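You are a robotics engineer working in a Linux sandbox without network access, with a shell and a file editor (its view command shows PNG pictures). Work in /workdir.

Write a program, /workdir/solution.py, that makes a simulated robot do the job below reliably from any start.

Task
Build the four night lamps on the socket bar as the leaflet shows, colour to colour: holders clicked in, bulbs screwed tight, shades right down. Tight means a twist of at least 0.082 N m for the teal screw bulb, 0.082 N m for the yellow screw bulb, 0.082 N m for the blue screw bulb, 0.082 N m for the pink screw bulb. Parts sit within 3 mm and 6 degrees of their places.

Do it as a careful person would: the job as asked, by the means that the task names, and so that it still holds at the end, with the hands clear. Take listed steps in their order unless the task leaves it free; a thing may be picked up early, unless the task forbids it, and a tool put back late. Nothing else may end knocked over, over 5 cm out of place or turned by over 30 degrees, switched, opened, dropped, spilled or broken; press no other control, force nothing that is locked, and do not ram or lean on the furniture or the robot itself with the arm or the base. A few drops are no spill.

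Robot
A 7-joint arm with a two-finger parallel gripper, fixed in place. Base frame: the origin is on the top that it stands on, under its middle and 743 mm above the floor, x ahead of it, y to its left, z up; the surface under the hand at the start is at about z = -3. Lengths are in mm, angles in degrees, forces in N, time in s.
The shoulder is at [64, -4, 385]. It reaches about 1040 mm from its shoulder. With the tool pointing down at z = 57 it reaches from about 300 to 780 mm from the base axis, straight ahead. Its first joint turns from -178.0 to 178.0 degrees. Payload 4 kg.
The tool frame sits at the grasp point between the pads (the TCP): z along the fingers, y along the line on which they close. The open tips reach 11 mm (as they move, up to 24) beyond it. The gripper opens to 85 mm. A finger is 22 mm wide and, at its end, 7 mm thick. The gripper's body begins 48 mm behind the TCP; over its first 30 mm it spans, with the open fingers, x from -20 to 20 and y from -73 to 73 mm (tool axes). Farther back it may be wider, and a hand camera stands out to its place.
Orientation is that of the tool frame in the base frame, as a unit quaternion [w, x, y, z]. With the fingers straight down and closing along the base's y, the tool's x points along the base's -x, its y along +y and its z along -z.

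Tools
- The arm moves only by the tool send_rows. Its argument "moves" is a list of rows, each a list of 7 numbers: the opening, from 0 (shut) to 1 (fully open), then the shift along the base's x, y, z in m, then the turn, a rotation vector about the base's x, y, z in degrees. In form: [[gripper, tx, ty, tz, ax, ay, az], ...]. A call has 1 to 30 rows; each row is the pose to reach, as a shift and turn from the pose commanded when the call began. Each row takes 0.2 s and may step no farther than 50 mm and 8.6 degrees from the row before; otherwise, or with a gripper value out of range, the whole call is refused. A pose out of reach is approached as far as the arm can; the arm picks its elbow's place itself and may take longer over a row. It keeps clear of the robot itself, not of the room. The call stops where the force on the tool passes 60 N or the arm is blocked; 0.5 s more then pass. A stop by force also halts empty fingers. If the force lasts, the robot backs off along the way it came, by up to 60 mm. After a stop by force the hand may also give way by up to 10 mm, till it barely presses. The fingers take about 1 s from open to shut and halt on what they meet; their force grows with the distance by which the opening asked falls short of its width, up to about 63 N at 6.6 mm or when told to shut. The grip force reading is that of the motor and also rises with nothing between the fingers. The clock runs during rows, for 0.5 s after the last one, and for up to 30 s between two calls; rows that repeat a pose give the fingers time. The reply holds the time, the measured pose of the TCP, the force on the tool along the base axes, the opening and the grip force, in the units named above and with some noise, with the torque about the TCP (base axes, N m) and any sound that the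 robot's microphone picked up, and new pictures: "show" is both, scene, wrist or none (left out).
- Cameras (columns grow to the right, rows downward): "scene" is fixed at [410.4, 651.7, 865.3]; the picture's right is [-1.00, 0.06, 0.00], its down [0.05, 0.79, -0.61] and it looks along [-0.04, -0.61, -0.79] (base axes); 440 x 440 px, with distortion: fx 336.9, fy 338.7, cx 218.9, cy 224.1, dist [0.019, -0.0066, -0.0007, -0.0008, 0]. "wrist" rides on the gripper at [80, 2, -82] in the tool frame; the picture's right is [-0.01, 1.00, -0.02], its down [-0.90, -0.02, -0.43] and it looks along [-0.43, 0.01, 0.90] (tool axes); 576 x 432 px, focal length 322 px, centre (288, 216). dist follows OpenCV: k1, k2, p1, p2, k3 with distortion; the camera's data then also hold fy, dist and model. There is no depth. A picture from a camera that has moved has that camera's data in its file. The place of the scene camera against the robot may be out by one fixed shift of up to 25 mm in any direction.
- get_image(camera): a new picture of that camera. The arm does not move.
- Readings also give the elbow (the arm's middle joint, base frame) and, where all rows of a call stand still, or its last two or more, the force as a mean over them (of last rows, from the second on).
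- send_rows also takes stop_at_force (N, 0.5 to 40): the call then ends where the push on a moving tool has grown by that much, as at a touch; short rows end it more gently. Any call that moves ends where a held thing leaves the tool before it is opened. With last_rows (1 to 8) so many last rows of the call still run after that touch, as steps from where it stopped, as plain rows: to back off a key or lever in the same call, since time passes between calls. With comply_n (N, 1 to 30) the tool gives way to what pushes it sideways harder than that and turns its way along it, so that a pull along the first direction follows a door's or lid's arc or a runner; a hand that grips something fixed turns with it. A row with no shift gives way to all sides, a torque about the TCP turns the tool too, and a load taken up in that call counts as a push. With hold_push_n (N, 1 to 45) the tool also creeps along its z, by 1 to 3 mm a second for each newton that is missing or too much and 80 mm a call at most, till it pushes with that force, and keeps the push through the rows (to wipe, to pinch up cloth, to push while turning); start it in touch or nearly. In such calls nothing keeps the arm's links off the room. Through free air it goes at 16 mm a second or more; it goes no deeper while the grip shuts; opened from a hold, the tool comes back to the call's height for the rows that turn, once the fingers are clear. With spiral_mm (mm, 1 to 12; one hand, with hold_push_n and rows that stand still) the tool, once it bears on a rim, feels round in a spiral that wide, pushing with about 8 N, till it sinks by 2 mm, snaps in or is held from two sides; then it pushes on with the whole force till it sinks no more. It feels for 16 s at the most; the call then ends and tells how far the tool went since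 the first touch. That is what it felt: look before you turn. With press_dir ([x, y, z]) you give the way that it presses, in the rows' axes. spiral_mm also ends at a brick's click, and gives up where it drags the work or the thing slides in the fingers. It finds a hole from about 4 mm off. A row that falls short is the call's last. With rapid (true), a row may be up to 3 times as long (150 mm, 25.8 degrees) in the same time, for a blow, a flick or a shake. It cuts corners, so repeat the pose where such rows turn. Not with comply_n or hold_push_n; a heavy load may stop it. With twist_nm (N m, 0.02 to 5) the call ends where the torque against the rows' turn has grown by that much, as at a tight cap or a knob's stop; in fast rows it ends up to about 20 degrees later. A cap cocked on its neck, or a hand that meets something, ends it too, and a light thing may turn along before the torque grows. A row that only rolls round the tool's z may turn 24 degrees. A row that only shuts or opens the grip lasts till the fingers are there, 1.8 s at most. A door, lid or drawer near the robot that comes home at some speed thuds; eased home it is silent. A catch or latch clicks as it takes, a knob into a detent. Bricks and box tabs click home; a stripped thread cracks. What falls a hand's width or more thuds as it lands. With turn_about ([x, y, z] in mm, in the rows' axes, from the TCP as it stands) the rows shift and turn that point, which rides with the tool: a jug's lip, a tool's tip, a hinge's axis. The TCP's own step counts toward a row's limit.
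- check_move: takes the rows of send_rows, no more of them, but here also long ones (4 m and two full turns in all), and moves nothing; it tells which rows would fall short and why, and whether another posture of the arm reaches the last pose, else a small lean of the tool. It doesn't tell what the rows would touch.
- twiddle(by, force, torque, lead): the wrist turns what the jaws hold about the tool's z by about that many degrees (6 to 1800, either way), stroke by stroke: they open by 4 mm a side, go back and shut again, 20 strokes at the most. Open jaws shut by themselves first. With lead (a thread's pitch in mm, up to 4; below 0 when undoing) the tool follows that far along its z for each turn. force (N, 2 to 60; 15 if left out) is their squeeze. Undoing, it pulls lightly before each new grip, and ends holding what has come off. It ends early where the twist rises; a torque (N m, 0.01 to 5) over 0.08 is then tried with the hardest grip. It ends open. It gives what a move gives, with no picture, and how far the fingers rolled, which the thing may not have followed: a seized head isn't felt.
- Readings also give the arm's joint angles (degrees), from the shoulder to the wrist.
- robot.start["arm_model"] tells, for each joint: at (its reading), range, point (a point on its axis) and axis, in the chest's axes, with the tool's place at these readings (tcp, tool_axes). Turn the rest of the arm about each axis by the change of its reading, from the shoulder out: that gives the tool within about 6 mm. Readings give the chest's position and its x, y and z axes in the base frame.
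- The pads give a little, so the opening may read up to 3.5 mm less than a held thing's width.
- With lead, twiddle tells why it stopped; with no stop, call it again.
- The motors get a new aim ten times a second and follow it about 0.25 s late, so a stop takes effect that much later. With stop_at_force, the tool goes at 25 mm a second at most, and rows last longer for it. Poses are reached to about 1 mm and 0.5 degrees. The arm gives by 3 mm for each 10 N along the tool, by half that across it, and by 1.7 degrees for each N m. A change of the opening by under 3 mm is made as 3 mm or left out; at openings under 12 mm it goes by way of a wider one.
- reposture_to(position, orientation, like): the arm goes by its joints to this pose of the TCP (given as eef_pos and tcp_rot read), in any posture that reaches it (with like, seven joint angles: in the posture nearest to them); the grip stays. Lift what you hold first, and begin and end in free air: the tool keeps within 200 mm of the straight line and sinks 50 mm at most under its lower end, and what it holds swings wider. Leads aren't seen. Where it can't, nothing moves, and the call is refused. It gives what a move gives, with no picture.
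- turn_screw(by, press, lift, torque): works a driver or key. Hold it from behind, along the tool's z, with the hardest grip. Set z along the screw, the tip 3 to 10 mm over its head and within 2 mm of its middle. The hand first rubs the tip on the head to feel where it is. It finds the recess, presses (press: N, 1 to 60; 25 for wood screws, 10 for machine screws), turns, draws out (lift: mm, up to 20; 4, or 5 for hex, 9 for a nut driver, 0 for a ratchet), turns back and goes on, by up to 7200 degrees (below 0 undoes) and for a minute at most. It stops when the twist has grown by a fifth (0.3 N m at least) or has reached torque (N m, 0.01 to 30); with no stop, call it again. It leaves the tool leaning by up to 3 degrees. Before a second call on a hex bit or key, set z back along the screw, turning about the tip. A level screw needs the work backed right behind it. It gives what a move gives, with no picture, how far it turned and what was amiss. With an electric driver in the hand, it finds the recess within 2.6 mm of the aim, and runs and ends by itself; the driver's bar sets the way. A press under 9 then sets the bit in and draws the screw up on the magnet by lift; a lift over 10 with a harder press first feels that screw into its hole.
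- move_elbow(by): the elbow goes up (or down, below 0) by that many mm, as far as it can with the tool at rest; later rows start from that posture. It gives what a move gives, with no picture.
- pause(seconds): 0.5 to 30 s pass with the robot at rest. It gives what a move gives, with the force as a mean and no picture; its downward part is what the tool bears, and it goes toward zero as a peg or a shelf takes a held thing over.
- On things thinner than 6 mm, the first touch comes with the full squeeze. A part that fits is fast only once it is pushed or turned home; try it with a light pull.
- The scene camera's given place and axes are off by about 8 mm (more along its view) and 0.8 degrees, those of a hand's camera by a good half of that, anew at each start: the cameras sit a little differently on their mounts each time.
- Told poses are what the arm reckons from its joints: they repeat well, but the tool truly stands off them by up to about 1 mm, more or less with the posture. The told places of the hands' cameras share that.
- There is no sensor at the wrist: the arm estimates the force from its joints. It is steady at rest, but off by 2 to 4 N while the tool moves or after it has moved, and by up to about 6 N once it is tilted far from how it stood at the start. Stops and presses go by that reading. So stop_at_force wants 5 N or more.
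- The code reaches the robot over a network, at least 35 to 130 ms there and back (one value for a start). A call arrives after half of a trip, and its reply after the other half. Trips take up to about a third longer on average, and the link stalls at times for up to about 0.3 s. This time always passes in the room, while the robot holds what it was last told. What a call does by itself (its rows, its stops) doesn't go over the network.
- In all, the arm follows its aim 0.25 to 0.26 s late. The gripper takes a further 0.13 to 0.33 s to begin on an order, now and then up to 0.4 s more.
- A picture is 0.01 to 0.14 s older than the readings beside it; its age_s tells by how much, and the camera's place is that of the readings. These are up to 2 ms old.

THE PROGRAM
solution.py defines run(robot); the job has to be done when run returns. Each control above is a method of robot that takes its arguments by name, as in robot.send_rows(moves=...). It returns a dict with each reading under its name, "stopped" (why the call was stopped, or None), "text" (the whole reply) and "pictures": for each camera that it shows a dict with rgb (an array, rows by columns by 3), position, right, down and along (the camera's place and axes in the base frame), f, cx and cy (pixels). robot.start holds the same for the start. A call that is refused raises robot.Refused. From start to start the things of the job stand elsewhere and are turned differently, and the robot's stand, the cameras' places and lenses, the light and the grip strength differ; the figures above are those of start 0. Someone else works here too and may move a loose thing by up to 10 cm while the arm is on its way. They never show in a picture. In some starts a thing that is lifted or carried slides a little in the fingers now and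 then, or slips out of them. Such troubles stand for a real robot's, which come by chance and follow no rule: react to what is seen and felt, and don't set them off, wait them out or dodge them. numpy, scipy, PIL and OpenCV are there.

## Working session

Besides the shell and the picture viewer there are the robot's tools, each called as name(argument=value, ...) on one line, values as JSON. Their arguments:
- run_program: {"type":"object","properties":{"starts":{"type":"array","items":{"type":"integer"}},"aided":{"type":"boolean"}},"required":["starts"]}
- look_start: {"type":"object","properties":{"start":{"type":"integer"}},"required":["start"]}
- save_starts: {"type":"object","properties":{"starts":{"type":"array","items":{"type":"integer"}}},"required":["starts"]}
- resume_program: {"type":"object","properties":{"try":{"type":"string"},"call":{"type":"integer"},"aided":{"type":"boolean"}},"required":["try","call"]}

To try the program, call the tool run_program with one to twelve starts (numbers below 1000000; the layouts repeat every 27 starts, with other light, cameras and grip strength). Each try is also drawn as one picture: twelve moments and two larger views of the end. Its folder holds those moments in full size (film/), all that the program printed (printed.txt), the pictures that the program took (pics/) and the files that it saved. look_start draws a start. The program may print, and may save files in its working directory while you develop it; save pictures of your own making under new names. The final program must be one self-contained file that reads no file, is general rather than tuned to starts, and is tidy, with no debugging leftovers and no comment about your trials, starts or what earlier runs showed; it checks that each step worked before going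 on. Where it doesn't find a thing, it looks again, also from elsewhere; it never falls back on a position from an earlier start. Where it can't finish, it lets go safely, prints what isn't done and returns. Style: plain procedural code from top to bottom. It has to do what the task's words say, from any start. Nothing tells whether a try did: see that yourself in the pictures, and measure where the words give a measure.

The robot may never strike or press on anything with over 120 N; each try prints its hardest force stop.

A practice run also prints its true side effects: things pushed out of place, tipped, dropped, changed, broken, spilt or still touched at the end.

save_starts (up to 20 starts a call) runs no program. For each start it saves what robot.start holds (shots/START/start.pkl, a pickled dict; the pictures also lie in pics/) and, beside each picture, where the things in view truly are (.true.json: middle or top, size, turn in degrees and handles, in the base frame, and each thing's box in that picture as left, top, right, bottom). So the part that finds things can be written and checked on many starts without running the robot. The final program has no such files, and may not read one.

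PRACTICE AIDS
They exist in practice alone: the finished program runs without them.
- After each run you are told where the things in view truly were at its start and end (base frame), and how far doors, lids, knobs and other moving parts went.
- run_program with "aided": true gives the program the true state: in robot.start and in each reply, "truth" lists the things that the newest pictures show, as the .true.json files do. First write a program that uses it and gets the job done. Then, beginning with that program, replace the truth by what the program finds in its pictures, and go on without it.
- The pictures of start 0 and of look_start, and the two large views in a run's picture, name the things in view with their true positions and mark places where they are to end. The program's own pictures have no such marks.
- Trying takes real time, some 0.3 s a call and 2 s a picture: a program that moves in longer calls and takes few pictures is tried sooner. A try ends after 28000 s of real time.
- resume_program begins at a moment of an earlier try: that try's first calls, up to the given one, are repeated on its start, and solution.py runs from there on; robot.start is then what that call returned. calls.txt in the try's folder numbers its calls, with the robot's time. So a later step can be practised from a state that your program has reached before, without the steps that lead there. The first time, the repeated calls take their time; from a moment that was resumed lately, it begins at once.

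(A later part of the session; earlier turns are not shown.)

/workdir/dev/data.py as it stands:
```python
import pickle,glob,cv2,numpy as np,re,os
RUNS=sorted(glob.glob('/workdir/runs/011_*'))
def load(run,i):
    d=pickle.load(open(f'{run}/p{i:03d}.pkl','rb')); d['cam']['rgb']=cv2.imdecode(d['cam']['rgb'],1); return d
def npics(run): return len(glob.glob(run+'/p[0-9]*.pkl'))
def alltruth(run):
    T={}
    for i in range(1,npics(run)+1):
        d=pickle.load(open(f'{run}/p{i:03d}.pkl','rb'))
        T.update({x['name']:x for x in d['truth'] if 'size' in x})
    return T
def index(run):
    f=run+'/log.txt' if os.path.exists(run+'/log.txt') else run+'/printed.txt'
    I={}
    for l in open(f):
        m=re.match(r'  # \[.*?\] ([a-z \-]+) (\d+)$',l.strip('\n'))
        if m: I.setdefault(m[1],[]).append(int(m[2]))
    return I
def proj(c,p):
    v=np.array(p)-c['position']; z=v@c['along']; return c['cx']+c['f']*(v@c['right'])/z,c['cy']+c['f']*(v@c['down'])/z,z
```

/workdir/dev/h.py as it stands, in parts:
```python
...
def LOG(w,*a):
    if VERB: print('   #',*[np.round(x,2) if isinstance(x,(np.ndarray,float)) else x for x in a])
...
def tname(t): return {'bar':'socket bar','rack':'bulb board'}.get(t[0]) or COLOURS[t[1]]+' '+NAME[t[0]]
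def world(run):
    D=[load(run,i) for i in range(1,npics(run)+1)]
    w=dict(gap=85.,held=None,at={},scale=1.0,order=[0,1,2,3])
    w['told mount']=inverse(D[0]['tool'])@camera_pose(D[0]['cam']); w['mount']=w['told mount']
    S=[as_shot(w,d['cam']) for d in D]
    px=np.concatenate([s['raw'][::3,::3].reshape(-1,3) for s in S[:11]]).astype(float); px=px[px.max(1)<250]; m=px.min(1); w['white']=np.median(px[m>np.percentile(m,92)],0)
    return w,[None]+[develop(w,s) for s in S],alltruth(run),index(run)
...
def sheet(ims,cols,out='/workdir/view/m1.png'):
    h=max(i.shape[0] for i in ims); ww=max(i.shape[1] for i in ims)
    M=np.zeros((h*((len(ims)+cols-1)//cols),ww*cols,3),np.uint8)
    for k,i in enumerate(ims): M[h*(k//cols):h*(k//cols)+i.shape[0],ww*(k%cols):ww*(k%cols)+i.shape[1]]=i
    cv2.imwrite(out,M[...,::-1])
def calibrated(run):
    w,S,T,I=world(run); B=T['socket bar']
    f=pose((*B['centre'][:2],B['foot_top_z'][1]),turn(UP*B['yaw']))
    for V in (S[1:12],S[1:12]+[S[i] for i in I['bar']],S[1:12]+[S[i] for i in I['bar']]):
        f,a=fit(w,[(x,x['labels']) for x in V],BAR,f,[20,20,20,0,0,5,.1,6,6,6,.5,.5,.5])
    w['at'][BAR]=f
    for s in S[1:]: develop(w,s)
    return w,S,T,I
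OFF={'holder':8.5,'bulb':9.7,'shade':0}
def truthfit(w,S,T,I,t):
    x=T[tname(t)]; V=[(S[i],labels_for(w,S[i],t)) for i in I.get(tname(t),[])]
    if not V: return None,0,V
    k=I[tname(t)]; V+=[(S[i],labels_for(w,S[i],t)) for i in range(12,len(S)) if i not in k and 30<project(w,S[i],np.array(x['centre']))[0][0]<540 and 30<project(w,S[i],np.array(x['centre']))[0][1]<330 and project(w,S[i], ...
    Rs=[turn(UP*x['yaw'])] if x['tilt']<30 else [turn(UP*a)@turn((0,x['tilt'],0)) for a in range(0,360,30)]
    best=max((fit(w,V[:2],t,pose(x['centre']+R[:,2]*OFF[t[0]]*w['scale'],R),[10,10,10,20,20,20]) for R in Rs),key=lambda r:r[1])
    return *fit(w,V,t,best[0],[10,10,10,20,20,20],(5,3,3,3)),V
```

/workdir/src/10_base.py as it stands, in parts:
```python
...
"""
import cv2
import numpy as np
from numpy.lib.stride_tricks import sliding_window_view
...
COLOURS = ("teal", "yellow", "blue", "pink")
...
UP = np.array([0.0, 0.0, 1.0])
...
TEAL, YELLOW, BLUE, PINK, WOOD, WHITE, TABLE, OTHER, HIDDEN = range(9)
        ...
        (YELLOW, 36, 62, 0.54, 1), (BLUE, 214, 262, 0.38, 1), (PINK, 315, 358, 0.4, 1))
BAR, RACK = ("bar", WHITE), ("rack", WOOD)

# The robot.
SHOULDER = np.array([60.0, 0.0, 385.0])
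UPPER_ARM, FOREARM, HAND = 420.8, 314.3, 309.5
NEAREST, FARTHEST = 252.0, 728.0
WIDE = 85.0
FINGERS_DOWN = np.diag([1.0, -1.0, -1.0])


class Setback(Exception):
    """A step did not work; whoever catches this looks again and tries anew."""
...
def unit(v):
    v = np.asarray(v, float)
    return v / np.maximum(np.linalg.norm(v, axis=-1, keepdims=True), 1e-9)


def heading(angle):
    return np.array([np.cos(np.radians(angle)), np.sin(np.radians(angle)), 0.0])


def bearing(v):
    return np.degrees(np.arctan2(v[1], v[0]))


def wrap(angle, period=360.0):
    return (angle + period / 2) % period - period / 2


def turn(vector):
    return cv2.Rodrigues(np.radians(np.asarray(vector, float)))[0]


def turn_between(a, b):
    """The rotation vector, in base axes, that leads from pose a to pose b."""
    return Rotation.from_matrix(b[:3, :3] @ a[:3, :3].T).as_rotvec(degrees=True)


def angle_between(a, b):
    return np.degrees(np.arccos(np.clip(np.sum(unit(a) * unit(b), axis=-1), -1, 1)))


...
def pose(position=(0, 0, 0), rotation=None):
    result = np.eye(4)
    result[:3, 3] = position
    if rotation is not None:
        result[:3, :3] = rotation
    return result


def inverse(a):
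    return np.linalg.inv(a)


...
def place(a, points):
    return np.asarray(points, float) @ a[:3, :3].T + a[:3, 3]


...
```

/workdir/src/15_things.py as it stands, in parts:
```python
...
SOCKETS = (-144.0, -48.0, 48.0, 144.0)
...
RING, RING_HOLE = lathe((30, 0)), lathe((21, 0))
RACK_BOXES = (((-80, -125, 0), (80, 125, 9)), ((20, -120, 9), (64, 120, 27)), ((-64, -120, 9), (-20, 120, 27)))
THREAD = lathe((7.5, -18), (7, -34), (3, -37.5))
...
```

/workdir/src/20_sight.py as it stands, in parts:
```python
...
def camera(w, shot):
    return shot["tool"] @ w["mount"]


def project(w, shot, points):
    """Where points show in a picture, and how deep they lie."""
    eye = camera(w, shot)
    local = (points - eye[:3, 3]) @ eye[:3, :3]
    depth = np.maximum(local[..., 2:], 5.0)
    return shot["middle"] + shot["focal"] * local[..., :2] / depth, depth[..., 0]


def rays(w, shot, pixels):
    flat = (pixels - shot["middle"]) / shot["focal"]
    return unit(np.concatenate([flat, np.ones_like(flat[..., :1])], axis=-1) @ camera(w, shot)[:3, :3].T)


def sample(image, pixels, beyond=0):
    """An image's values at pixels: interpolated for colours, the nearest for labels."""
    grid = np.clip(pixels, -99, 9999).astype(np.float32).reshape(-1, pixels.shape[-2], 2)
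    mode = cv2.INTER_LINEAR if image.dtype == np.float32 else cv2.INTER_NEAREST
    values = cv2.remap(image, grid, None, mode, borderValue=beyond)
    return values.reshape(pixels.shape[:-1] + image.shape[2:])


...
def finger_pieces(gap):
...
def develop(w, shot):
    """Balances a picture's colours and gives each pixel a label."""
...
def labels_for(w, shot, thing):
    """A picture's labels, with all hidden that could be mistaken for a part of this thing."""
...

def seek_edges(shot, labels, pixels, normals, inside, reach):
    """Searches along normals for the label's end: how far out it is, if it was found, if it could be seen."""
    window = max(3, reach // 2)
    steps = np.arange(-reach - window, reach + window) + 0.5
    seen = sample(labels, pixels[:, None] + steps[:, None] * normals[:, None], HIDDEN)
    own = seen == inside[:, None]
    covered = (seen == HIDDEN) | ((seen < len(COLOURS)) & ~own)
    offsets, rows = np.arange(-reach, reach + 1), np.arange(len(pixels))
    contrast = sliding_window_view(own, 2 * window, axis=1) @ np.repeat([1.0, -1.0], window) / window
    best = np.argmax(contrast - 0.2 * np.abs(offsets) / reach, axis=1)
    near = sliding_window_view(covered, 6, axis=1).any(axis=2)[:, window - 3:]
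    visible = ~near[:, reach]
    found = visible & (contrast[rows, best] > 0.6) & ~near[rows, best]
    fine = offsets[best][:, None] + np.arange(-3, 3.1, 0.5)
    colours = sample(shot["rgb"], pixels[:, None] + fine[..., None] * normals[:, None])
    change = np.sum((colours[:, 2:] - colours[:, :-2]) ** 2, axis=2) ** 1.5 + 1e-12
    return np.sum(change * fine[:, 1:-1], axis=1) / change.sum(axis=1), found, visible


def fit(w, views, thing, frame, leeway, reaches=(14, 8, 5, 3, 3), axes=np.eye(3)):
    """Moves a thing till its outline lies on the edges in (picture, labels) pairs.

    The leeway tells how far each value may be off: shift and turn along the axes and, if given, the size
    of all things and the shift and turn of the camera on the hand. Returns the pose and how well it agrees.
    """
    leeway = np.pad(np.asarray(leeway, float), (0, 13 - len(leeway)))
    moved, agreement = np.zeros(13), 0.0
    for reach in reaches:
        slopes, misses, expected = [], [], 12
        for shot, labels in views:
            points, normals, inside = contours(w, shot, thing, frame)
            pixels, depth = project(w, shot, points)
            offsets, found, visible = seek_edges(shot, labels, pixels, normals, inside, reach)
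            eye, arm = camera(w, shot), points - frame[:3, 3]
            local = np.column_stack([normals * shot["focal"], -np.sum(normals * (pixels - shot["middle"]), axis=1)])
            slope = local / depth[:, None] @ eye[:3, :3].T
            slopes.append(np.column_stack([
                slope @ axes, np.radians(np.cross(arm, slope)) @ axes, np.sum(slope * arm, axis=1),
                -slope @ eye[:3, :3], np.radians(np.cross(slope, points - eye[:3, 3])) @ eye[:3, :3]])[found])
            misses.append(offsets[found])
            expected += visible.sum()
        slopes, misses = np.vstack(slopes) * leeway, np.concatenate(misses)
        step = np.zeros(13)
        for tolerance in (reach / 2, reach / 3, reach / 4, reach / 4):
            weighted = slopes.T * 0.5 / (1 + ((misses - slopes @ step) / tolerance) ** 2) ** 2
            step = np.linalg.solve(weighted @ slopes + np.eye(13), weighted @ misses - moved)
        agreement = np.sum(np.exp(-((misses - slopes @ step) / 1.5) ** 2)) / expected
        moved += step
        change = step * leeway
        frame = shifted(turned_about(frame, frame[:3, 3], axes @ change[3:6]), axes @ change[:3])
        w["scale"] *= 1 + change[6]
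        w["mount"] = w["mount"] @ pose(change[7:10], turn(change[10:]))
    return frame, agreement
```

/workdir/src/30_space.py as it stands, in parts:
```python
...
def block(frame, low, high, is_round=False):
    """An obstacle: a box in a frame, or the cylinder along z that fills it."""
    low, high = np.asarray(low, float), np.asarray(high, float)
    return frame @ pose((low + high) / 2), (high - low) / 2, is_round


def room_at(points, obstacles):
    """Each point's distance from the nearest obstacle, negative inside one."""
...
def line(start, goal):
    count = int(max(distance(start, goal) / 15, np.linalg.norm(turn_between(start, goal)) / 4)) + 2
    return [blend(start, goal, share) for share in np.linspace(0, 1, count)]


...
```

View /workdir/view/m1.png

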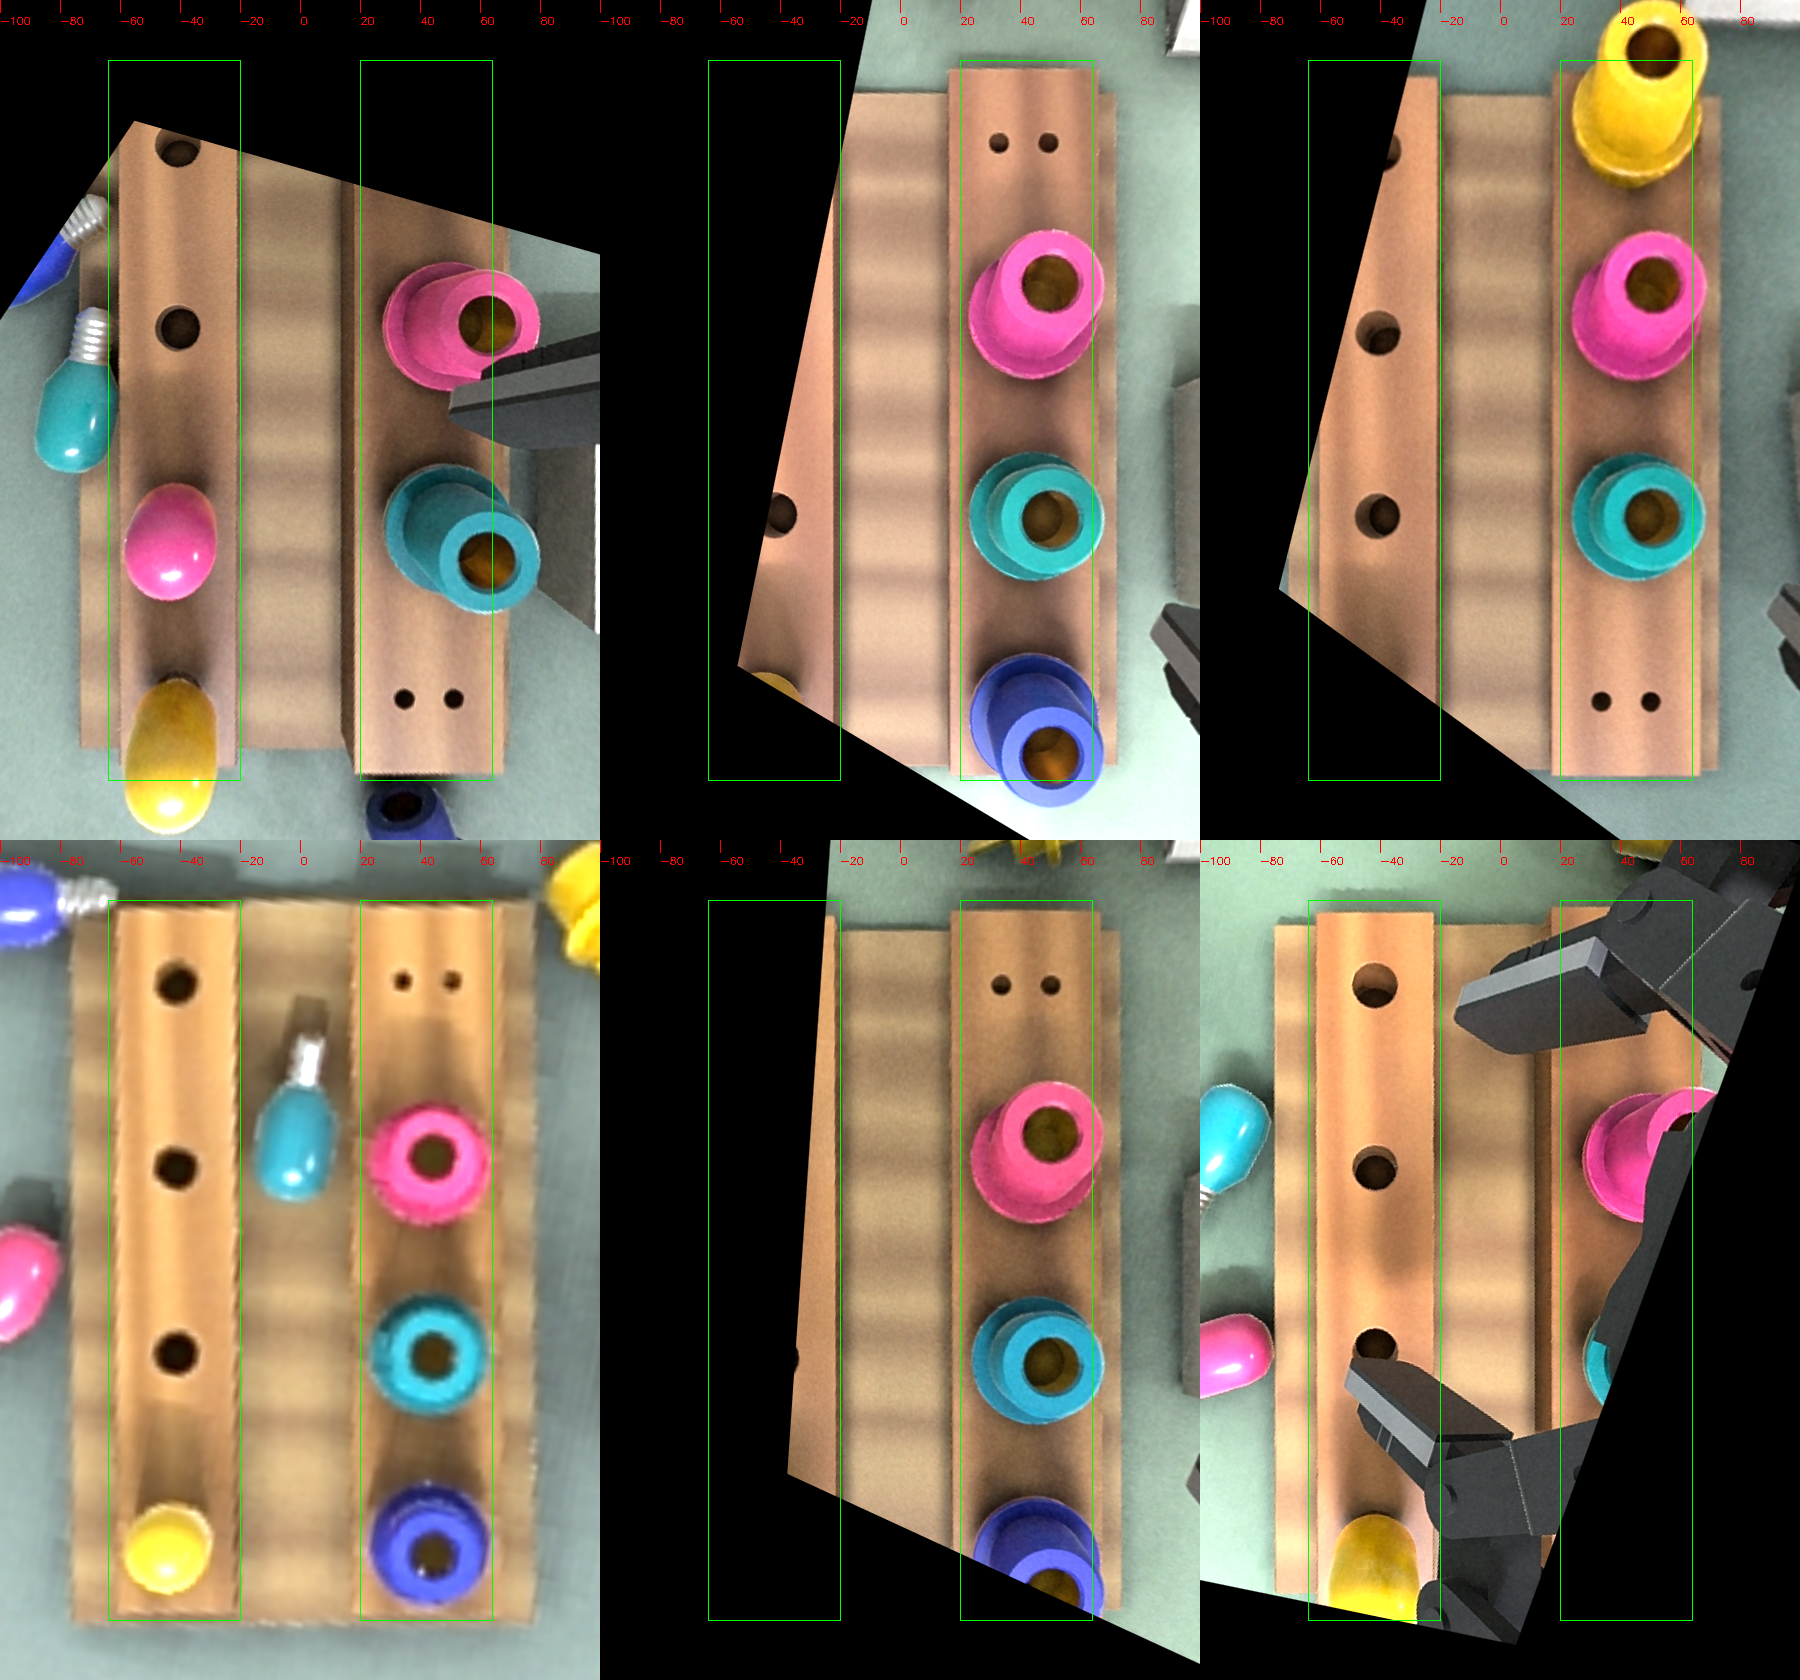

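```bash
cd /workdir && python3 - <<'E'
s=open('src/15_things.py').read()
s=s.replace('((20, -120, 9), (64, 120, 27)), ((-64, -120, 9), (-20, 120, 27)))','((17, -118, 9), (67, 118, 27)), ((-62, -118, 9), (-22, 118, 25)))')
s=s.rstrip('\n')+'''
LYING = [turn(UP * a) @ turn((0, 90, 0)) for a in range(0, 360, 45)]
RESTS = {"holder": [np.eye(3), FINGERS_DOWN] + LYING, "bulb": [np.eye(3)] + LYING,
         "shade": [turn(UP * a) for a in (0, 30, 60)] + LYING[:4]}
BLOB_SIZES = {"holder": (20, 52), "bulb": (14, 48), "shade": (45, 115)}


'''
open('src/15_things.py','w').write(s)
s=open('src/20_sight.py').read()
s=s.replace('reaches=(14, 8, 5, 3, 3), axes','reaches=(9, 5, 3, 0, 0), axes')
s=s.replace('''        slopes, misses, expected = [], [], 12
        for shot, labels in views:
''','''        slopes, misses, spans, expected = [], [], [], 12
        for shot, labels in views:
            span = int(np.clip(reach * shot["focal"] / project(w, shot, frame[:3, 3])[1], 3, 40))
''')
s=s.replace('seek_edges(shot, labels, pixels, normals, inside, reach)\n            eye','seek_edges(shot, labels, pixels, normals, inside, span)\n            eye')
s=s.replace('''            misses.append(offsets[found])
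''','''            misses.append(offsets[found])
            spans += [span] * found.sum()
''')
s=s.replace('''        for tolerance in (reach / 2, reach / 3, reach / 4, reach / 4):
            weighted = slopes.T * 0.5 / (1 + ((misses - slopes @ step) / tolerance) ** 2) ** 2''','''        for strictness in (1, 1.5, 2, 2.5):
            weighted = slopes.T * 0.5 / (1 + (strictness * (misses - slopes @ step) / spans) ** 2) ** 2''')
s=s.replace('''    of all things and the shift and turn of the camera on the hand. Returns the pose and how well it agrees.''','''    of all things and the shift and turn of the camera on the hand. Each round looks for edges as far as its
    reach. Returns the pose and the share of the outline that agrees.''')
open('src/20_sight.py','w').write(s)
E
cat > src/25_finding.py <<'E'
# ---------------------------------------------------------------- finding things in pictures

def spots(w, views, colour):
    """Places where blobs of a colour lie, each with its size and the number of pictures that agree on it."""
    sights = []
    for number, (shot, labels) in enumerate(views):
        _, _, stats, centres = cv2.connectedComponentsWithStats((labels == colour).astype(np.uint8))
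        eye = camera(w, shot)
        for area, ray in zip(stats[1:, cv2.CC_STAT_AREA], rays(w, shot, centres[1:])):
            spread = np.sqrt(area * (ray @ eye[:3, 2]) ** 3) / shot["focal"]
            if ray[2] < -0.3 and spread * eye[2, 3] / -ray[2] > 14:
                sights.append((number, spread, *eye[:3, 3], *ray))
    sights = np.array(sights).reshape(-1, 8)
    spreads, eyes, ways = sights[:, 1], sights[:, 2:5], sights[:, 5:]
    heights = w["table"] + np.arange(0, 125, 4.0)
    ranges = (heights - eyes[:, 2:]) / ways[:, 2:]
    points, sizes = eyes[:, None] + ranges[..., None] * ways[:, None], ranges * spreads[:, None]
    offsets = points[:, :, None] - eyes
    misses = np.linalg.norm(np.cross(offsets, ways), axis=-1) / (6 + 0.1 * np.abs(sizes[..., None]))
    ratios = np.log(np.linalg.norm(offsets, axis=-1) * spreads / np.maximum(sizes[..., None], 1) + 1e-9) / 0.5
    votes = np.exp(-misses ** 2 - ratios ** 2) * (1 - np.abs(heights - w["table"] - 25) / 2000)[:, None]
    result, unused = [], np.ones(len(sights), bool)
    while unused.any():
        support = votes @ unused * unused[:, None]
        best = np.unravel_index(np.argmax(support - ~unused[:, None]), support.shape)
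        result.append((points[best], sizes[best], support[best]))
        unused &= votes[best] < 0.1
        unused[best[0]] = False
    return result


def clearest(w, views, point, count):
    """The pictures that show a point best: near, uncovered and from different sides."""
    around = point + np.array([20 * heading(a) for a in range(0, 360, 45)])
    sights = np.array([camera(w, shot)[:3, 3] - point for shot, _ in views])
    worth = np.array([np.mean(sample(shot["labels"], project(w, shot, around)[0], HIDDEN) != HIDDEN) ** 2
                      for shot, _ in views]) / np.linalg.norm(sights, axis=1)
    chosen = []
    while len(chosen) < count and worth.max() > 0:
        best = np.argmax(worth)
        chosen.append(views[best])
        worth *= np.clip(angle_between(sights, sights[best]) / 25, 0.05, 1)
        worth[best] = 0
    return chosen


def match(w, views, thing, point):
    """The pose of a part near a point, whichever way it rests, and its agreement."""
    views = clearest(w, views, point, 4)
    if not views:
        return pose(point), 0.0
    trials = [fit(w, views[:3], thing, pose(point, rest), LOOSE, (10, 6, 3, 0)) for rest in RESTS[thing[0]]]
    trials.sort(key=lambda trial: -trial[1])
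    return max((fit(w, views, thing, frame, LOOSE, (4, 0, 0)) for frame, _ in trials[:3]), key=lambda trial: trial[1])


def candidates(w, shots, thing):
    """Poses at which the pictures may show a part, the likeliest first."""
    views = [(shot, labels_for(w, shot, thing)) for shot in shots]
    smallest, largest = BLOB_SIZES[thing[0]]
    found = []
    for point, size, support in spots(w, views, thing[1]):
        if smallest < size < largest and len(found) < 4 and room_at(point, [w["leaflet"]]) > 4 and on_table(w, point) > 0:
            frame, agreement = match(w, views, thing, point)
            found.append((agreement * min(1, 0.6 + 0.2 * support), frame))
    LOG(w, "candidates", thing, [(round(float(a), 2), f[:3, 3].round().tolist()) for a, f in found])  #DEV
    return [frame for worth, frame in sorted(found, key=lambda entry: -entry[0]) if worth > 0.3]


def find_bar(w, shots):
    """Finds the row of four evenly spaced colours and fits the bar to it."""
    views = [(shot, shot["labels"]) for shot in shots]
    choices = [[point for point, size, support in spots(w, views, colour) if size > 20 and support > 1.3][:5]
               for colour in range(len(COLOURS))]
    rows = []
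    for points in map(np.array, itertools.product(*choices)):
        along = np.linalg.svd(points - points.mean(axis=0))[2][0]
        order = np.argsort(points @ along)
        stretch, middle = np.polyfit(SOCKETS, points[order], 1)
        if 0.8 < np.linalg.norm(stretch) < 1.2:
            error = np.abs(points[order] - middle - np.outer(SOCKETS, stretch))[:, :2].max()
            rows.append((error, order.tolist(), stretch, middle))
    if not rows or min(row[0] for row in rows) > 15:
        raise Setback("the socket bar is not in sight")
    _, w["order"], stretch, middle = min(rows, key=lambda row: row[0])
    return pose(middle, turn(UP * bearing(stretch))), np.linalg.norm(stretch)


def top_view(w, shots, label, height):
    """A map of a level plane: for each cell, how many pictures show the label there, and how many show it at all."""
    points = np.dstack([MAP_CELLS, np.full(MAP_CELLS.shape[:2], height)])
    seen = np.array([sample(shot["labels"], project(w, shot, points)[0], HIDDEN) for shot in shots])
    return np.sum(seen == label, axis=0), np.sum(seen != HIDDEN, axis=0)


def patches(mask, width):
    """The outlines of a map's patches that are at least so many cells wide, the largest first."""
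    mask = cv2.morphologyEx(mask.astype(np.uint8), cv2.MORPH_OPEN, np.ones((width, width), np.uint8))
    borders = sorted(cv2.findContours(mask, cv2.RETR_EXTERNAL, cv2.CHAIN_APPROX_NONE)[0], key=cv2.contourArea)
    return [MAP_CELLS[border[:, 0, 1], border[:, 0, 0]] for border in borders[::-1]]


def map_table(w, shots):
    """Notes where the table ends and, for each cell, how much bare table lies around it."""
    bare, seen = top_view(w, shots, TABLE, w["table"])
    bare = cv2.medianBlur((bare > 0.4 * seen).astype(np.uint8), 3)
    areas = [patch for patch in patches(bare, 7) if cv2.contourArea(patch) > 150 ** 2]
    if not areas:
        raise Setback("the table is not in sight")
    w["table edge"] = cv2.convexHull(np.vstack(areas))
    w["bare"] = cv2.distanceTransform(bare, cv2.DIST_L2, 5) * MAP_STEP


def on_table(w, point):
    return cv2.pointPolygonTest(w["table edge"], (float(point[0]), float(point[1])), True)


def find_rack(w, shots):
    """Fits the board with the two rails to each patch of wood and keeps the best."""
    views = [(shot, shot["labels"]) for shot in shots]
    wood, seen = top_view(w, shots, WOOD, w["table"] + 15)
    trials = []
    for patch in patches(wood > 0.3 * seen, 3)[:5]:
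        middle, sides, angle = cv2.minAreaRect(patch)
        if 110 < min(sides) and max(sides) < 330 and on_table(w, middle) > 0:
            for yaw in angle + 90 * (sides[0] > sides[1]) + np.array([0, 180]):
                start = pose((*middle, w["table"]), turn(UP * yaw))
                trials.append(fit(w, clearest(w, views, start[:3, 3], 5), RACK, start, FLAT, (20, 12, 6, 0, 0)))
    LOG(w, "rack", [(round(float(a), 2), f[:3, 3].round().tolist()) for f, a in trials])  #DEV
    frame, agreement = max(trials, key=lambda trial: trial[1], default=(None, 0))
    if agreement < 0.4:
        raise Setback("the bulb board is not in sight")
    return frame


def print_points(w, shots):
    """Points in space of the fine detail that pairs of pictures share."""
    sift, matcher = cv2.SIFT_create(700), cv2.BFMatcher()
    features = [sift.detectAndCompute(cv2.cvtColor(shot["raw"], cv2.COLOR_RGB2GRAY),
                                      (shot["labels"] != HIDDEN).astype(np.uint8)) for shot in shots]
    points = [np.zeros((0, 3))]
    for (a, (keys_a, marks_a)), (b, (keys_b, marks_b)) in itertools.combinations(zip(shots, features), 2):
        base = camera(w, b)[:3, 3] - camera(w, a)[:3, 3]
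        if min(len(keys_a), len(keys_b)) < 2 or not 70 < np.linalg.norm(base) < 400:
            continue
        pairs = [first for first, second in matcher.knnMatch(marks_a, marks_b, 2) if first.distance < 0.8 * second.distance]
        from_a = rays(w, a, np.array([keys_a[pair.queryIdx].pt for pair in pairs]).reshape(-1, 2))
        from_b = rays(w, b, np.array([keys_b[pair.trainIdx].pt for pair in pairs]).reshape(-1, 2))
        across = np.cross(from_a, from_b)
        ranges = np.sum(np.cross(base, from_b) * across, axis=1) / (np.sum(across ** 2, axis=1) + 1e-9)
        meet = (np.abs(unit(across) @ base) < 2.5) & (ranges > 100) & (ranges < 900)
        points.append(camera(w, a)[:3, 3] + ranges[meet, None] * from_a[meet])
    return np.vstack(points)


def find_leaflet(w, shots):
    """The leaflet on its easel as an obstacle: the steep plane that holds the most print, as far as it is paper."""
    points = print_points(w, shots)
    points = points[points[:, 2] > w["table"] + 15]
    if len(points) < 30:
        raise Setback("the leaflet is not in sight")
    a, b, c = points[np.random.default_rng(0).integers(len(points), size=(3, 1500))]
    normals = unit(np.cross(b - a, c - a))
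    near = np.abs(points @ normals.T - np.sum(normals * a, axis=1)) < 4
    points = points[near[:, np.argmax(near.sum(axis=0) * (np.abs(np.abs(normals[:, 2]) - 0.5) < 0.3))]]
    middle = points.mean(axis=0)
    normal = np.linalg.svd(points - middle, full_matrices=False)[2][2]
    normal *= np.sign(normal[2])
    across = unit(np.cross(UP, normal))
    upward = np.cross(normal, across)
    frame = pose(middle - upward * (middle[2] - w["table"]) / upward[2], np.column_stack([across, upward, normal]))
    marks = np.arange(-360, 360, 4.0)
    foot = place(frame, [(mark, 12, 0) for mark in marks])
    seen = np.array([sample(shot["labels"], project(w, shot, foot)[0], HIDDEN) for shot in shots])
    paper = np.sum((seen == WHITE) | (seen == OTHER), axis=0) >= 0.6 * np.sum(seen != HIDDEN, axis=0)
    balance = np.cumsum(2 * paper - 1)
    left, right = marks[np.argmin(balance[marks < 0])], marks[marks >= 0][np.argmax(balance[marks >= 0])]
    LOG(w, "leaflet", len(points), frame[:3, 3], left, right)  #DEV
    return block(frame, (left - 4, -120, -0.4 * (right - left)), (right + 6, 0.76 * (right - left), 2))


E
python3 - <<'E'
s=open('/workdir/src/10_base.py').read()
s=s.replace('import cv2\n','import itertools\n\nimport cv2\n')
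s=s.replace('''BAR, RACK = ("bar", WHITE), ("rack", WOOD)
''','''BAR, RACK = ("bar", WHITE), ("rack", WOOD)

# Leeways for fits: a loose part, a thing that stays flat on the table, and the bar while the camera is calibrated.
LOOSE = (10, 10, 10, 25, 25, 25)
FLAT = (10, 10, 0, 0, 0, 5)
CALIBRATING = (20, 20, 20, 0, 0, 5, 0.1, 6, 6, 6, 0.5, 0.5, 0.5)

MAP_STEP = 5.0
MAP_CELLS = np.dstack(np.meshgrid(np.arange(-600, 1100, MAP_STEP), np.arange(-900, 1100, MAP_STEP))).astype(np.float32)
''')
open('/workdir/src/10_base.py','w').write(s)
E
sed -i 's/f,a=fit(w,\[(x,x\[.labels.\]) for x in V\],BAR,f,\[20,20,20,0,0,5,.1,6,6,6,.5,.5,.5\])/f,a=fit(w,[(x,x["labels"]) for x in V],BAR,f,CALIBRATING,(14,8,4,0,0))/; s/\[10,10,10,20,20,20\],(5,3,3,3))/LOOSE,(3,0,0,0))/' dev/h.py
cat > dev/t7.py <<'E'
exec(open('/workdir/dev/h.py').read())
ims=[]
VERB=len(sys.argv)>1
for run in RUNS:
    if VERB and run[-2:] not in sys.argv: continue
    w,S,T,I=world(run); sh=S[1:12]; w['table']=0.
    t0=time.time()
    f,w['scale']=find_bar(w,sh)
    f,a=fit(w,[(x,x['labels']) for x in sh],BAR,f,CALIBRATING,(14,8,4,0,0))
    f,a=fit(w,[(x,x['labels']) for x in sh+[S[i] for i in I['bar']]],BAR,f,CALIBRATING,(10,8,6,4,0,0))
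    w['at'][BAR]=f; w['table']=f[2,3]-32*w['scale']
    for s in S[1:]: develop(w,s)
    map_table(w,sh); t1=time.time()
    w['at'][RACK]=find_rack(w,sh); w['leaflet']=L=find_leaflet(w,sh); t2=time.time()
    x=T['night lamp leaflet']; tl=pose((*x['centre'][:2],w['table']),turn(UP*x['yaw']))@pose((0,-x['size'][1]/2,0))
    cs=[place(inverse(tl)@L[0],(sx*L[1][0],y,L[1][2]))-(sx*x['size'][0]/2,0,0) for sx,y in((-1,120-L[1][1]),(1,120-L[1][1]),(1,L[1][1]))]
    print(run[-2:],'bar%.2f'%a,f[:2,3]-T['socket bar']['centre'][:2],'rack',w['at'][RACK][:2,3]-T['bulb board']['centre'][:2],wrap(bearing(w['at'][RACK][:3,0])-T['bulb board']['yaw']).round(1),'leaf',*[c.round() for c in cs],x['size'])
    o=[]
    for k in ('shade','holder','bulb'):
        for c in range(4):
            t=(k,c); C=candidates(w,sh,t); x=T[tname(t)]
            if not C: o.append(f'{t} MISSING'); continue
            w['at'][t]=g=C[0]; e=np.linalg.norm(place(g,(0,0,-OFF[k]*w['scale']))-x['centre']); da=angle_between(g[:3,2],UP)-x['tilt']
            if e>3 or abs(da)>10: o.append('%s e%.0f da%.0f (%d)'%(t,e,da,x['tilt']))
    print('    ',o,'t %.1f %.1f %.1f'%(t1-t0,t2-t1,time.time()-t2))
    im=np.dstack([np.uint8(np.clip(w['bare']*2+60*(w['bare']>0),0,255))]*3).copy()
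    cv2.polylines(im,[np.int32((w['table edge']-(-600,-900))/5)],True,(255,0,0)); cv2.circle(im,(132,180),3,(0,255,0)); cv2.circle(im,(132,180),146,(0,255,0))
    ims.append(im[::-1])
sheet(ims,4)
E
python3 dev/t7.py
```

```text
31 bar0.94 [ 0.27 -0.21] rack [0.17 0.52] -0.0 leaf [-8. -5.  1.] [ 5. -3.  1.] [  4. 149. 264.] [397.0, 182.0, 251.0]
     [] t 1.0 0.6 1.8
32 bar0.93 [0.57 0.24] rack [ 0.09 -0.08] -0.4 leaf [-8. -6.  1.] [ 5. -5.  1.] [  5. 154. 274.] [413.0, 190.0, 261.0]
     ["('bulb', 0) e18 da-0 (90)"] t 1.0 0.4 1.7
36 bar0.92 [-0.41 -0.09] rack [0.2  0.94] -0.1 leaf [-8. -8.  1.] [ 6. -7.  1.] [  6. 166. 298.] [448.0, 205.0, 283.0]
     ["('holder', 0) e11 da174 (0)"] t 1.0 0.5 1.7
39 bar0.95 [ 0.18 -0.09] rack [ 1.03 -0.49] 0.3 leaf [-10.  -7.   1.] [ 7. -7.  1.] [  7. 154. 277.] [413.0, 189.0, 261.0]
     ["('bulb', 0) e17 da11 (90)"] t 0.9 0.4 1.4
42 bar0.90 [ 1.19 -0.58] rack [ 1.98 -0.  ] 0.2 leaf [-8. -3.  1.] [ 7. -3.  1.] [  7. 162. 288.] [431.0, 198.0, 272.0]
     ["('bulb', 2) e6 da-8 (90)"] t 1.0 0.4 1.6
45 bar0.95 [-0.14 -0.  ] rack [-0.42 -0.14] -0.1 leaf [-17.  -9.   1.] [ 4. -8.  1.] [  4. 162. 292.] [433.0, 198.0, 273.0]
     ["('bulb', 0) e5 da14 (90)"] t 0.9 0.4 1.5
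46 bar0.84 [ 0.5  -0.28] rack [0.44 0.59] 0.1 leaf [47. -4.  1.] [ 7. -4.  1.] [  7. 141. 254.] [434.0, 199.0, 274.0]
     ["('bulb', 2) e5 da24 (90)"] t 0.9 0.4 2.0
47 bar0.96 [0.57 0.09] rack [0.21 0.38] -0.4 leaf [-9. -5.  1.] [ 9. -4.  1.] [  8. 159. 286.] [424.0, 194.0, 268.0]
     ["('holder', 2) e10 da170 (0)"] t 1.0 0.5 1.6
48 bar0.91 [-0.06  0.41] rack [-0.38  0.22] 0.4 leaf [-8. -6.  1.] [ 6. -3.  1.] [  5. 158. 280.] [420.0, 193.0, 265.0]
     ["('shade', 0) e58 da88 (0)", "('shade', 3) e3 da2 (0)", "('holder', 1) e2 da10 (71)"] t 0.9 0.4 1.5
50 bar0.80 [0.44 1.23] rack [ 0.05 -0.01] 0.1 leaf [-7. -8.  1.] [ 6. -4.  1.] [  4. 161. 285.] [429.0, 197.0, 271.0]
     ["('bulb', 0) e7 da25 (90)", "('bulb', 2) e8 da22 (90)", "('bulb', 3) e2 da18 (90)"] t 1.0 0.4 1.4
51 bar0.94 [0.32 0.28] rack [0.79 0.5 ] -0.3 leaf [-6. -5.  1.] [ 5. -5.  1.] [  5. 163. 290.] [439.0, 201.0, 277.0]
     ["('bulb', 0) e3 da14 (0)"] t 1.0 0.5 2.2
52 bar0.92 [0.6  0.35] rack [0.52 0.91] 0.0 leaf [-5. -7.  1.] [ 4. -5.  1.] [  3. 160. 285.] [433.0, 198.0, 273.0]
     ["('holder', 0) e11 da170 (0)", "('holder', 2) e3 da2 (0)", "('bulb', 0) e3 da16 (90)"] t 1.0 0.5 1.8
```

View /workdir/view/m1.png

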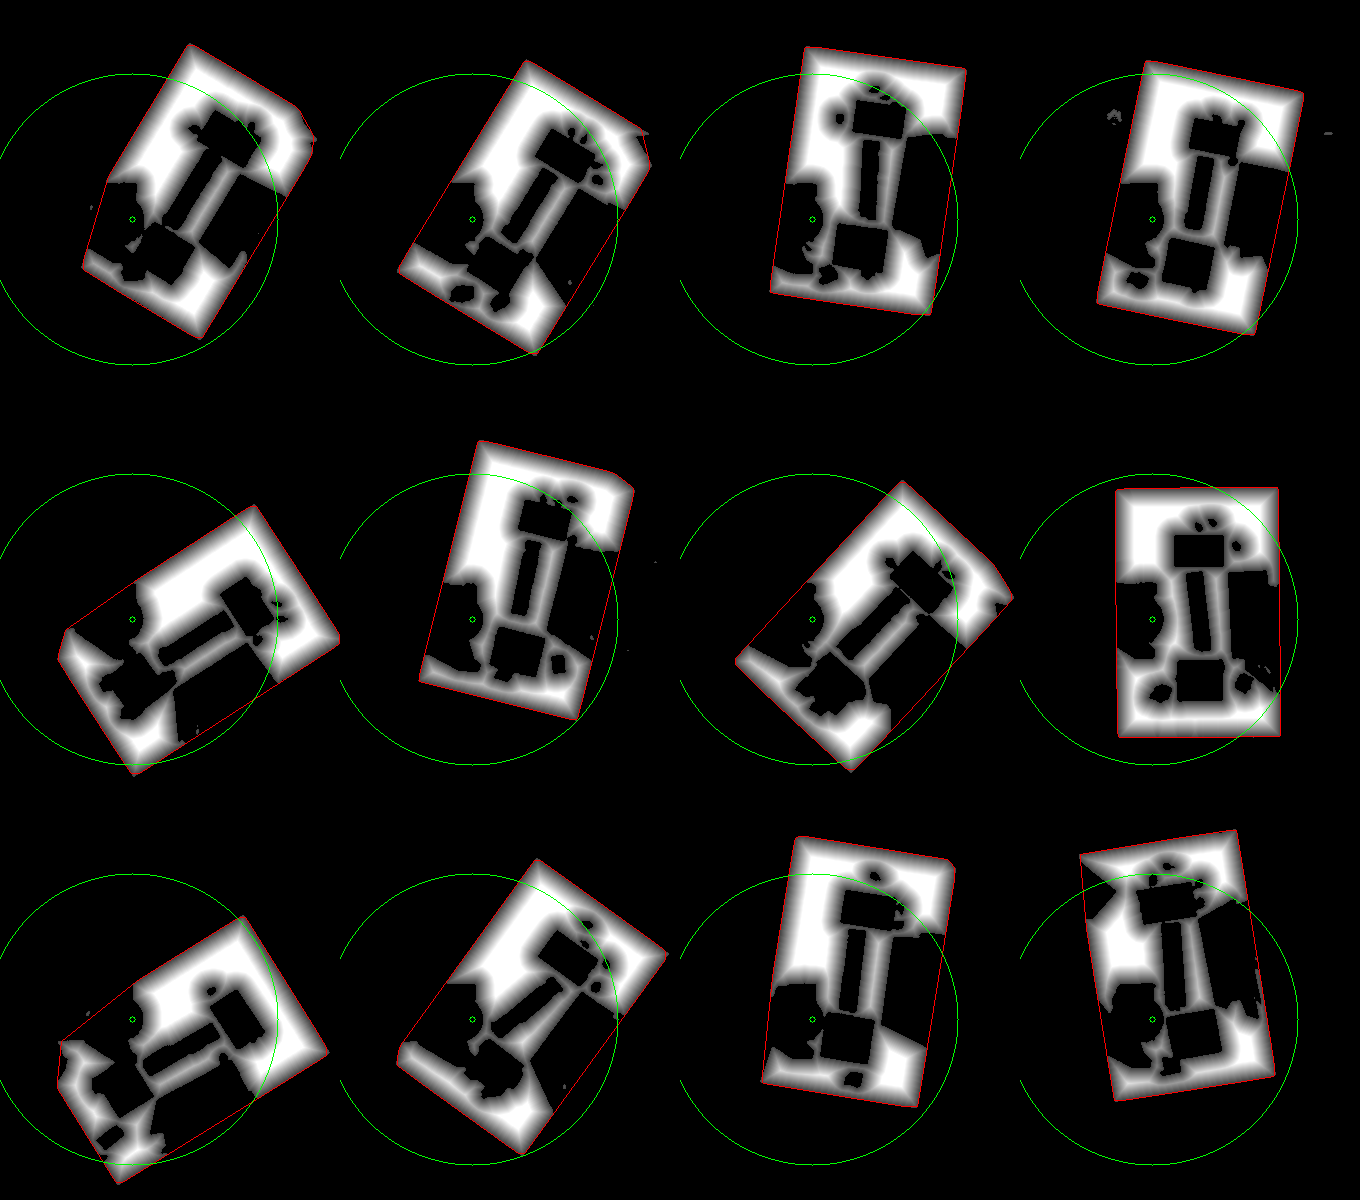

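```bash
cd /workdir && python3 - <<'E'
s=open('src/25_finding.py').read()
s=s.replace('''def find_bar(w, shots):''','''def with_pins(w, shots, frame):
    """Rolls a lying holder's pose about its axis till its two pins lie between edges in the pictures."""
    rolls = np.arange(180)
    pins = np.array([[side * PIN_OFFSET * heading(roll) + z * UP for side in (-1, 1) for z in range(-32, -19)]
                     for roll in rolls])
    points, score = place(frame, pins * w["scale"]), np.zeros(len(rolls))
    for shot in shots:
        across = unit(np.cross(frame[:3, 2], points - camera(w, shot)[:3, 3]))
        stripes = [sample(shot["rgb"], project(w, shot, points + across * offset * w["scale"])[0])
                   for offset in (-2.6, -1.3, 1.3, 2.6)]
        steps = [np.linalg.norm(np.log((stripes[i] + 0.05) / (stripes[i + 1] + 0.05)) @ (np.eye(3) - 0.25), axis=-1)
                 for i in (0, 2)]
        score += np.sqrt(np.sqrt(steps[0] * steps[1])).mean(axis=1)
    return frame @ pose(rotation=turn(UP * rolls[np.argmax(score)]))


def find_bar(w, shots):''')
open('src/25_finding.py','w').write(s)
E
cat > dev/t8.py <<'E'
exec(open('/workdir/dev/h.py').read())
ims=[];fi=[]
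for run in RUNS:
    w,S,T,I=calibrated(run); w['table']=w['at'][BAR][2,3]-32*w['scale']; o=[]
    for k in KINDS:
      for c in range(4):
        t=(k,c); x=T[tname(t)]; sh=[S[i] for i in I.get(tname(t),[])]
        if len(sh)<2: continue
        V=[(s,labels_for(w,s,t)) for s in sh]; R=[]
        for p,size,sup in spots(w,V,c):
            if BLOB_SIZES[k][0]<size<BLOB_SIZES[k][1]:
                g,a=match(w,V,t,p); e=np.linalg.norm(place(g,(0,0,-OFF[k]*w['scale']))-x['centre']); R.append((a,e,sup,angle_between(g[:3,2],UP)-x['tilt'],g))
        R.sort(key=lambda r:-r[0]*min(1,.6+.2*r[2]))
        o.append(k[0]+str(c)+':'+'|'.join('%.2f'%r[0]+(' e%.0f da%.0f s%.1f'%(r[1],r[3],r[2]) if j==0 and (r[1]>2 or abs(r[3])>3.5) else '') for j,r in enumerate(R[:2])))
        if k=='holder' and x['tilt']>30:
            g=R[0][4]; G=with_pins(w,sh,g); o.append('PINS %s'%[round(wrap(turn_between(G,with_pins(w,[s],g))@g[:3,2],180)) for s in sh])
            for s in sh:
                cpx=project(w,s,place(G,(0,0,-22)))[0]; z=4; M=np.float32([[z,0,z*(37-cpx[0])],[0,z,z*(37-cpx[1])]]); im=cv2.warpAffine(s['raw'],M,(300,300),flags=cv2.INTER_CUBIC)
                for sd in(-8,8):
                    a,b=[np.int32(M@np.append(project(w,s,place(G,np.array((sd,0,zz))*w['scale']))[0],1)) for zz in(-17.6,-35)]; cv2.line(im,tuple(a.tolist()),tuple(b.tolist()),(255,0,0))
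                ims.append(im)
    print(run[-2:],'  '.join(o))
    if len(fi)<4:
        s=S[5]; im=cv2.resize(np.uint8(255*(s['raw']/255.)**.6),None,fx=1.5625,fy=1.5625)
        for p in finger_pieces(85): cv2.polylines(im,[cv2.convexHull(np.int32((project(w,s,place(s['tool'],p))[0]+.5)*1.5625))],True,(255,0,0))
        fi.append(im[375:])
sheet(ims,6); sheet(fi,2,'view/m2.png')
E
python3 dev/t8.py
```

```text
Traceback (most recent call last):
  File "/workdir/dev/t8.py", line 16, in <module>
    g=R[0][4]; G=with_pins(w,sh,g); o.append('PINS %s'%[round(wrap(turn_between(G,with_pins(w,[s],g))@g[:3,2],180)) for s in sh])
                 ~~~~~~~~~^^^^^^^^
  File "/workdir/src/25_finding.py", line 73, in with_pins
    pins = np.array([[side * PIN_OFFSET * heading(roll) + z * UP for side in (-1, 1) for z in range(-32, -19)]
                             ^^^^^^^^^^
NameError: name 'PIN_OFFSET' is not defined
```

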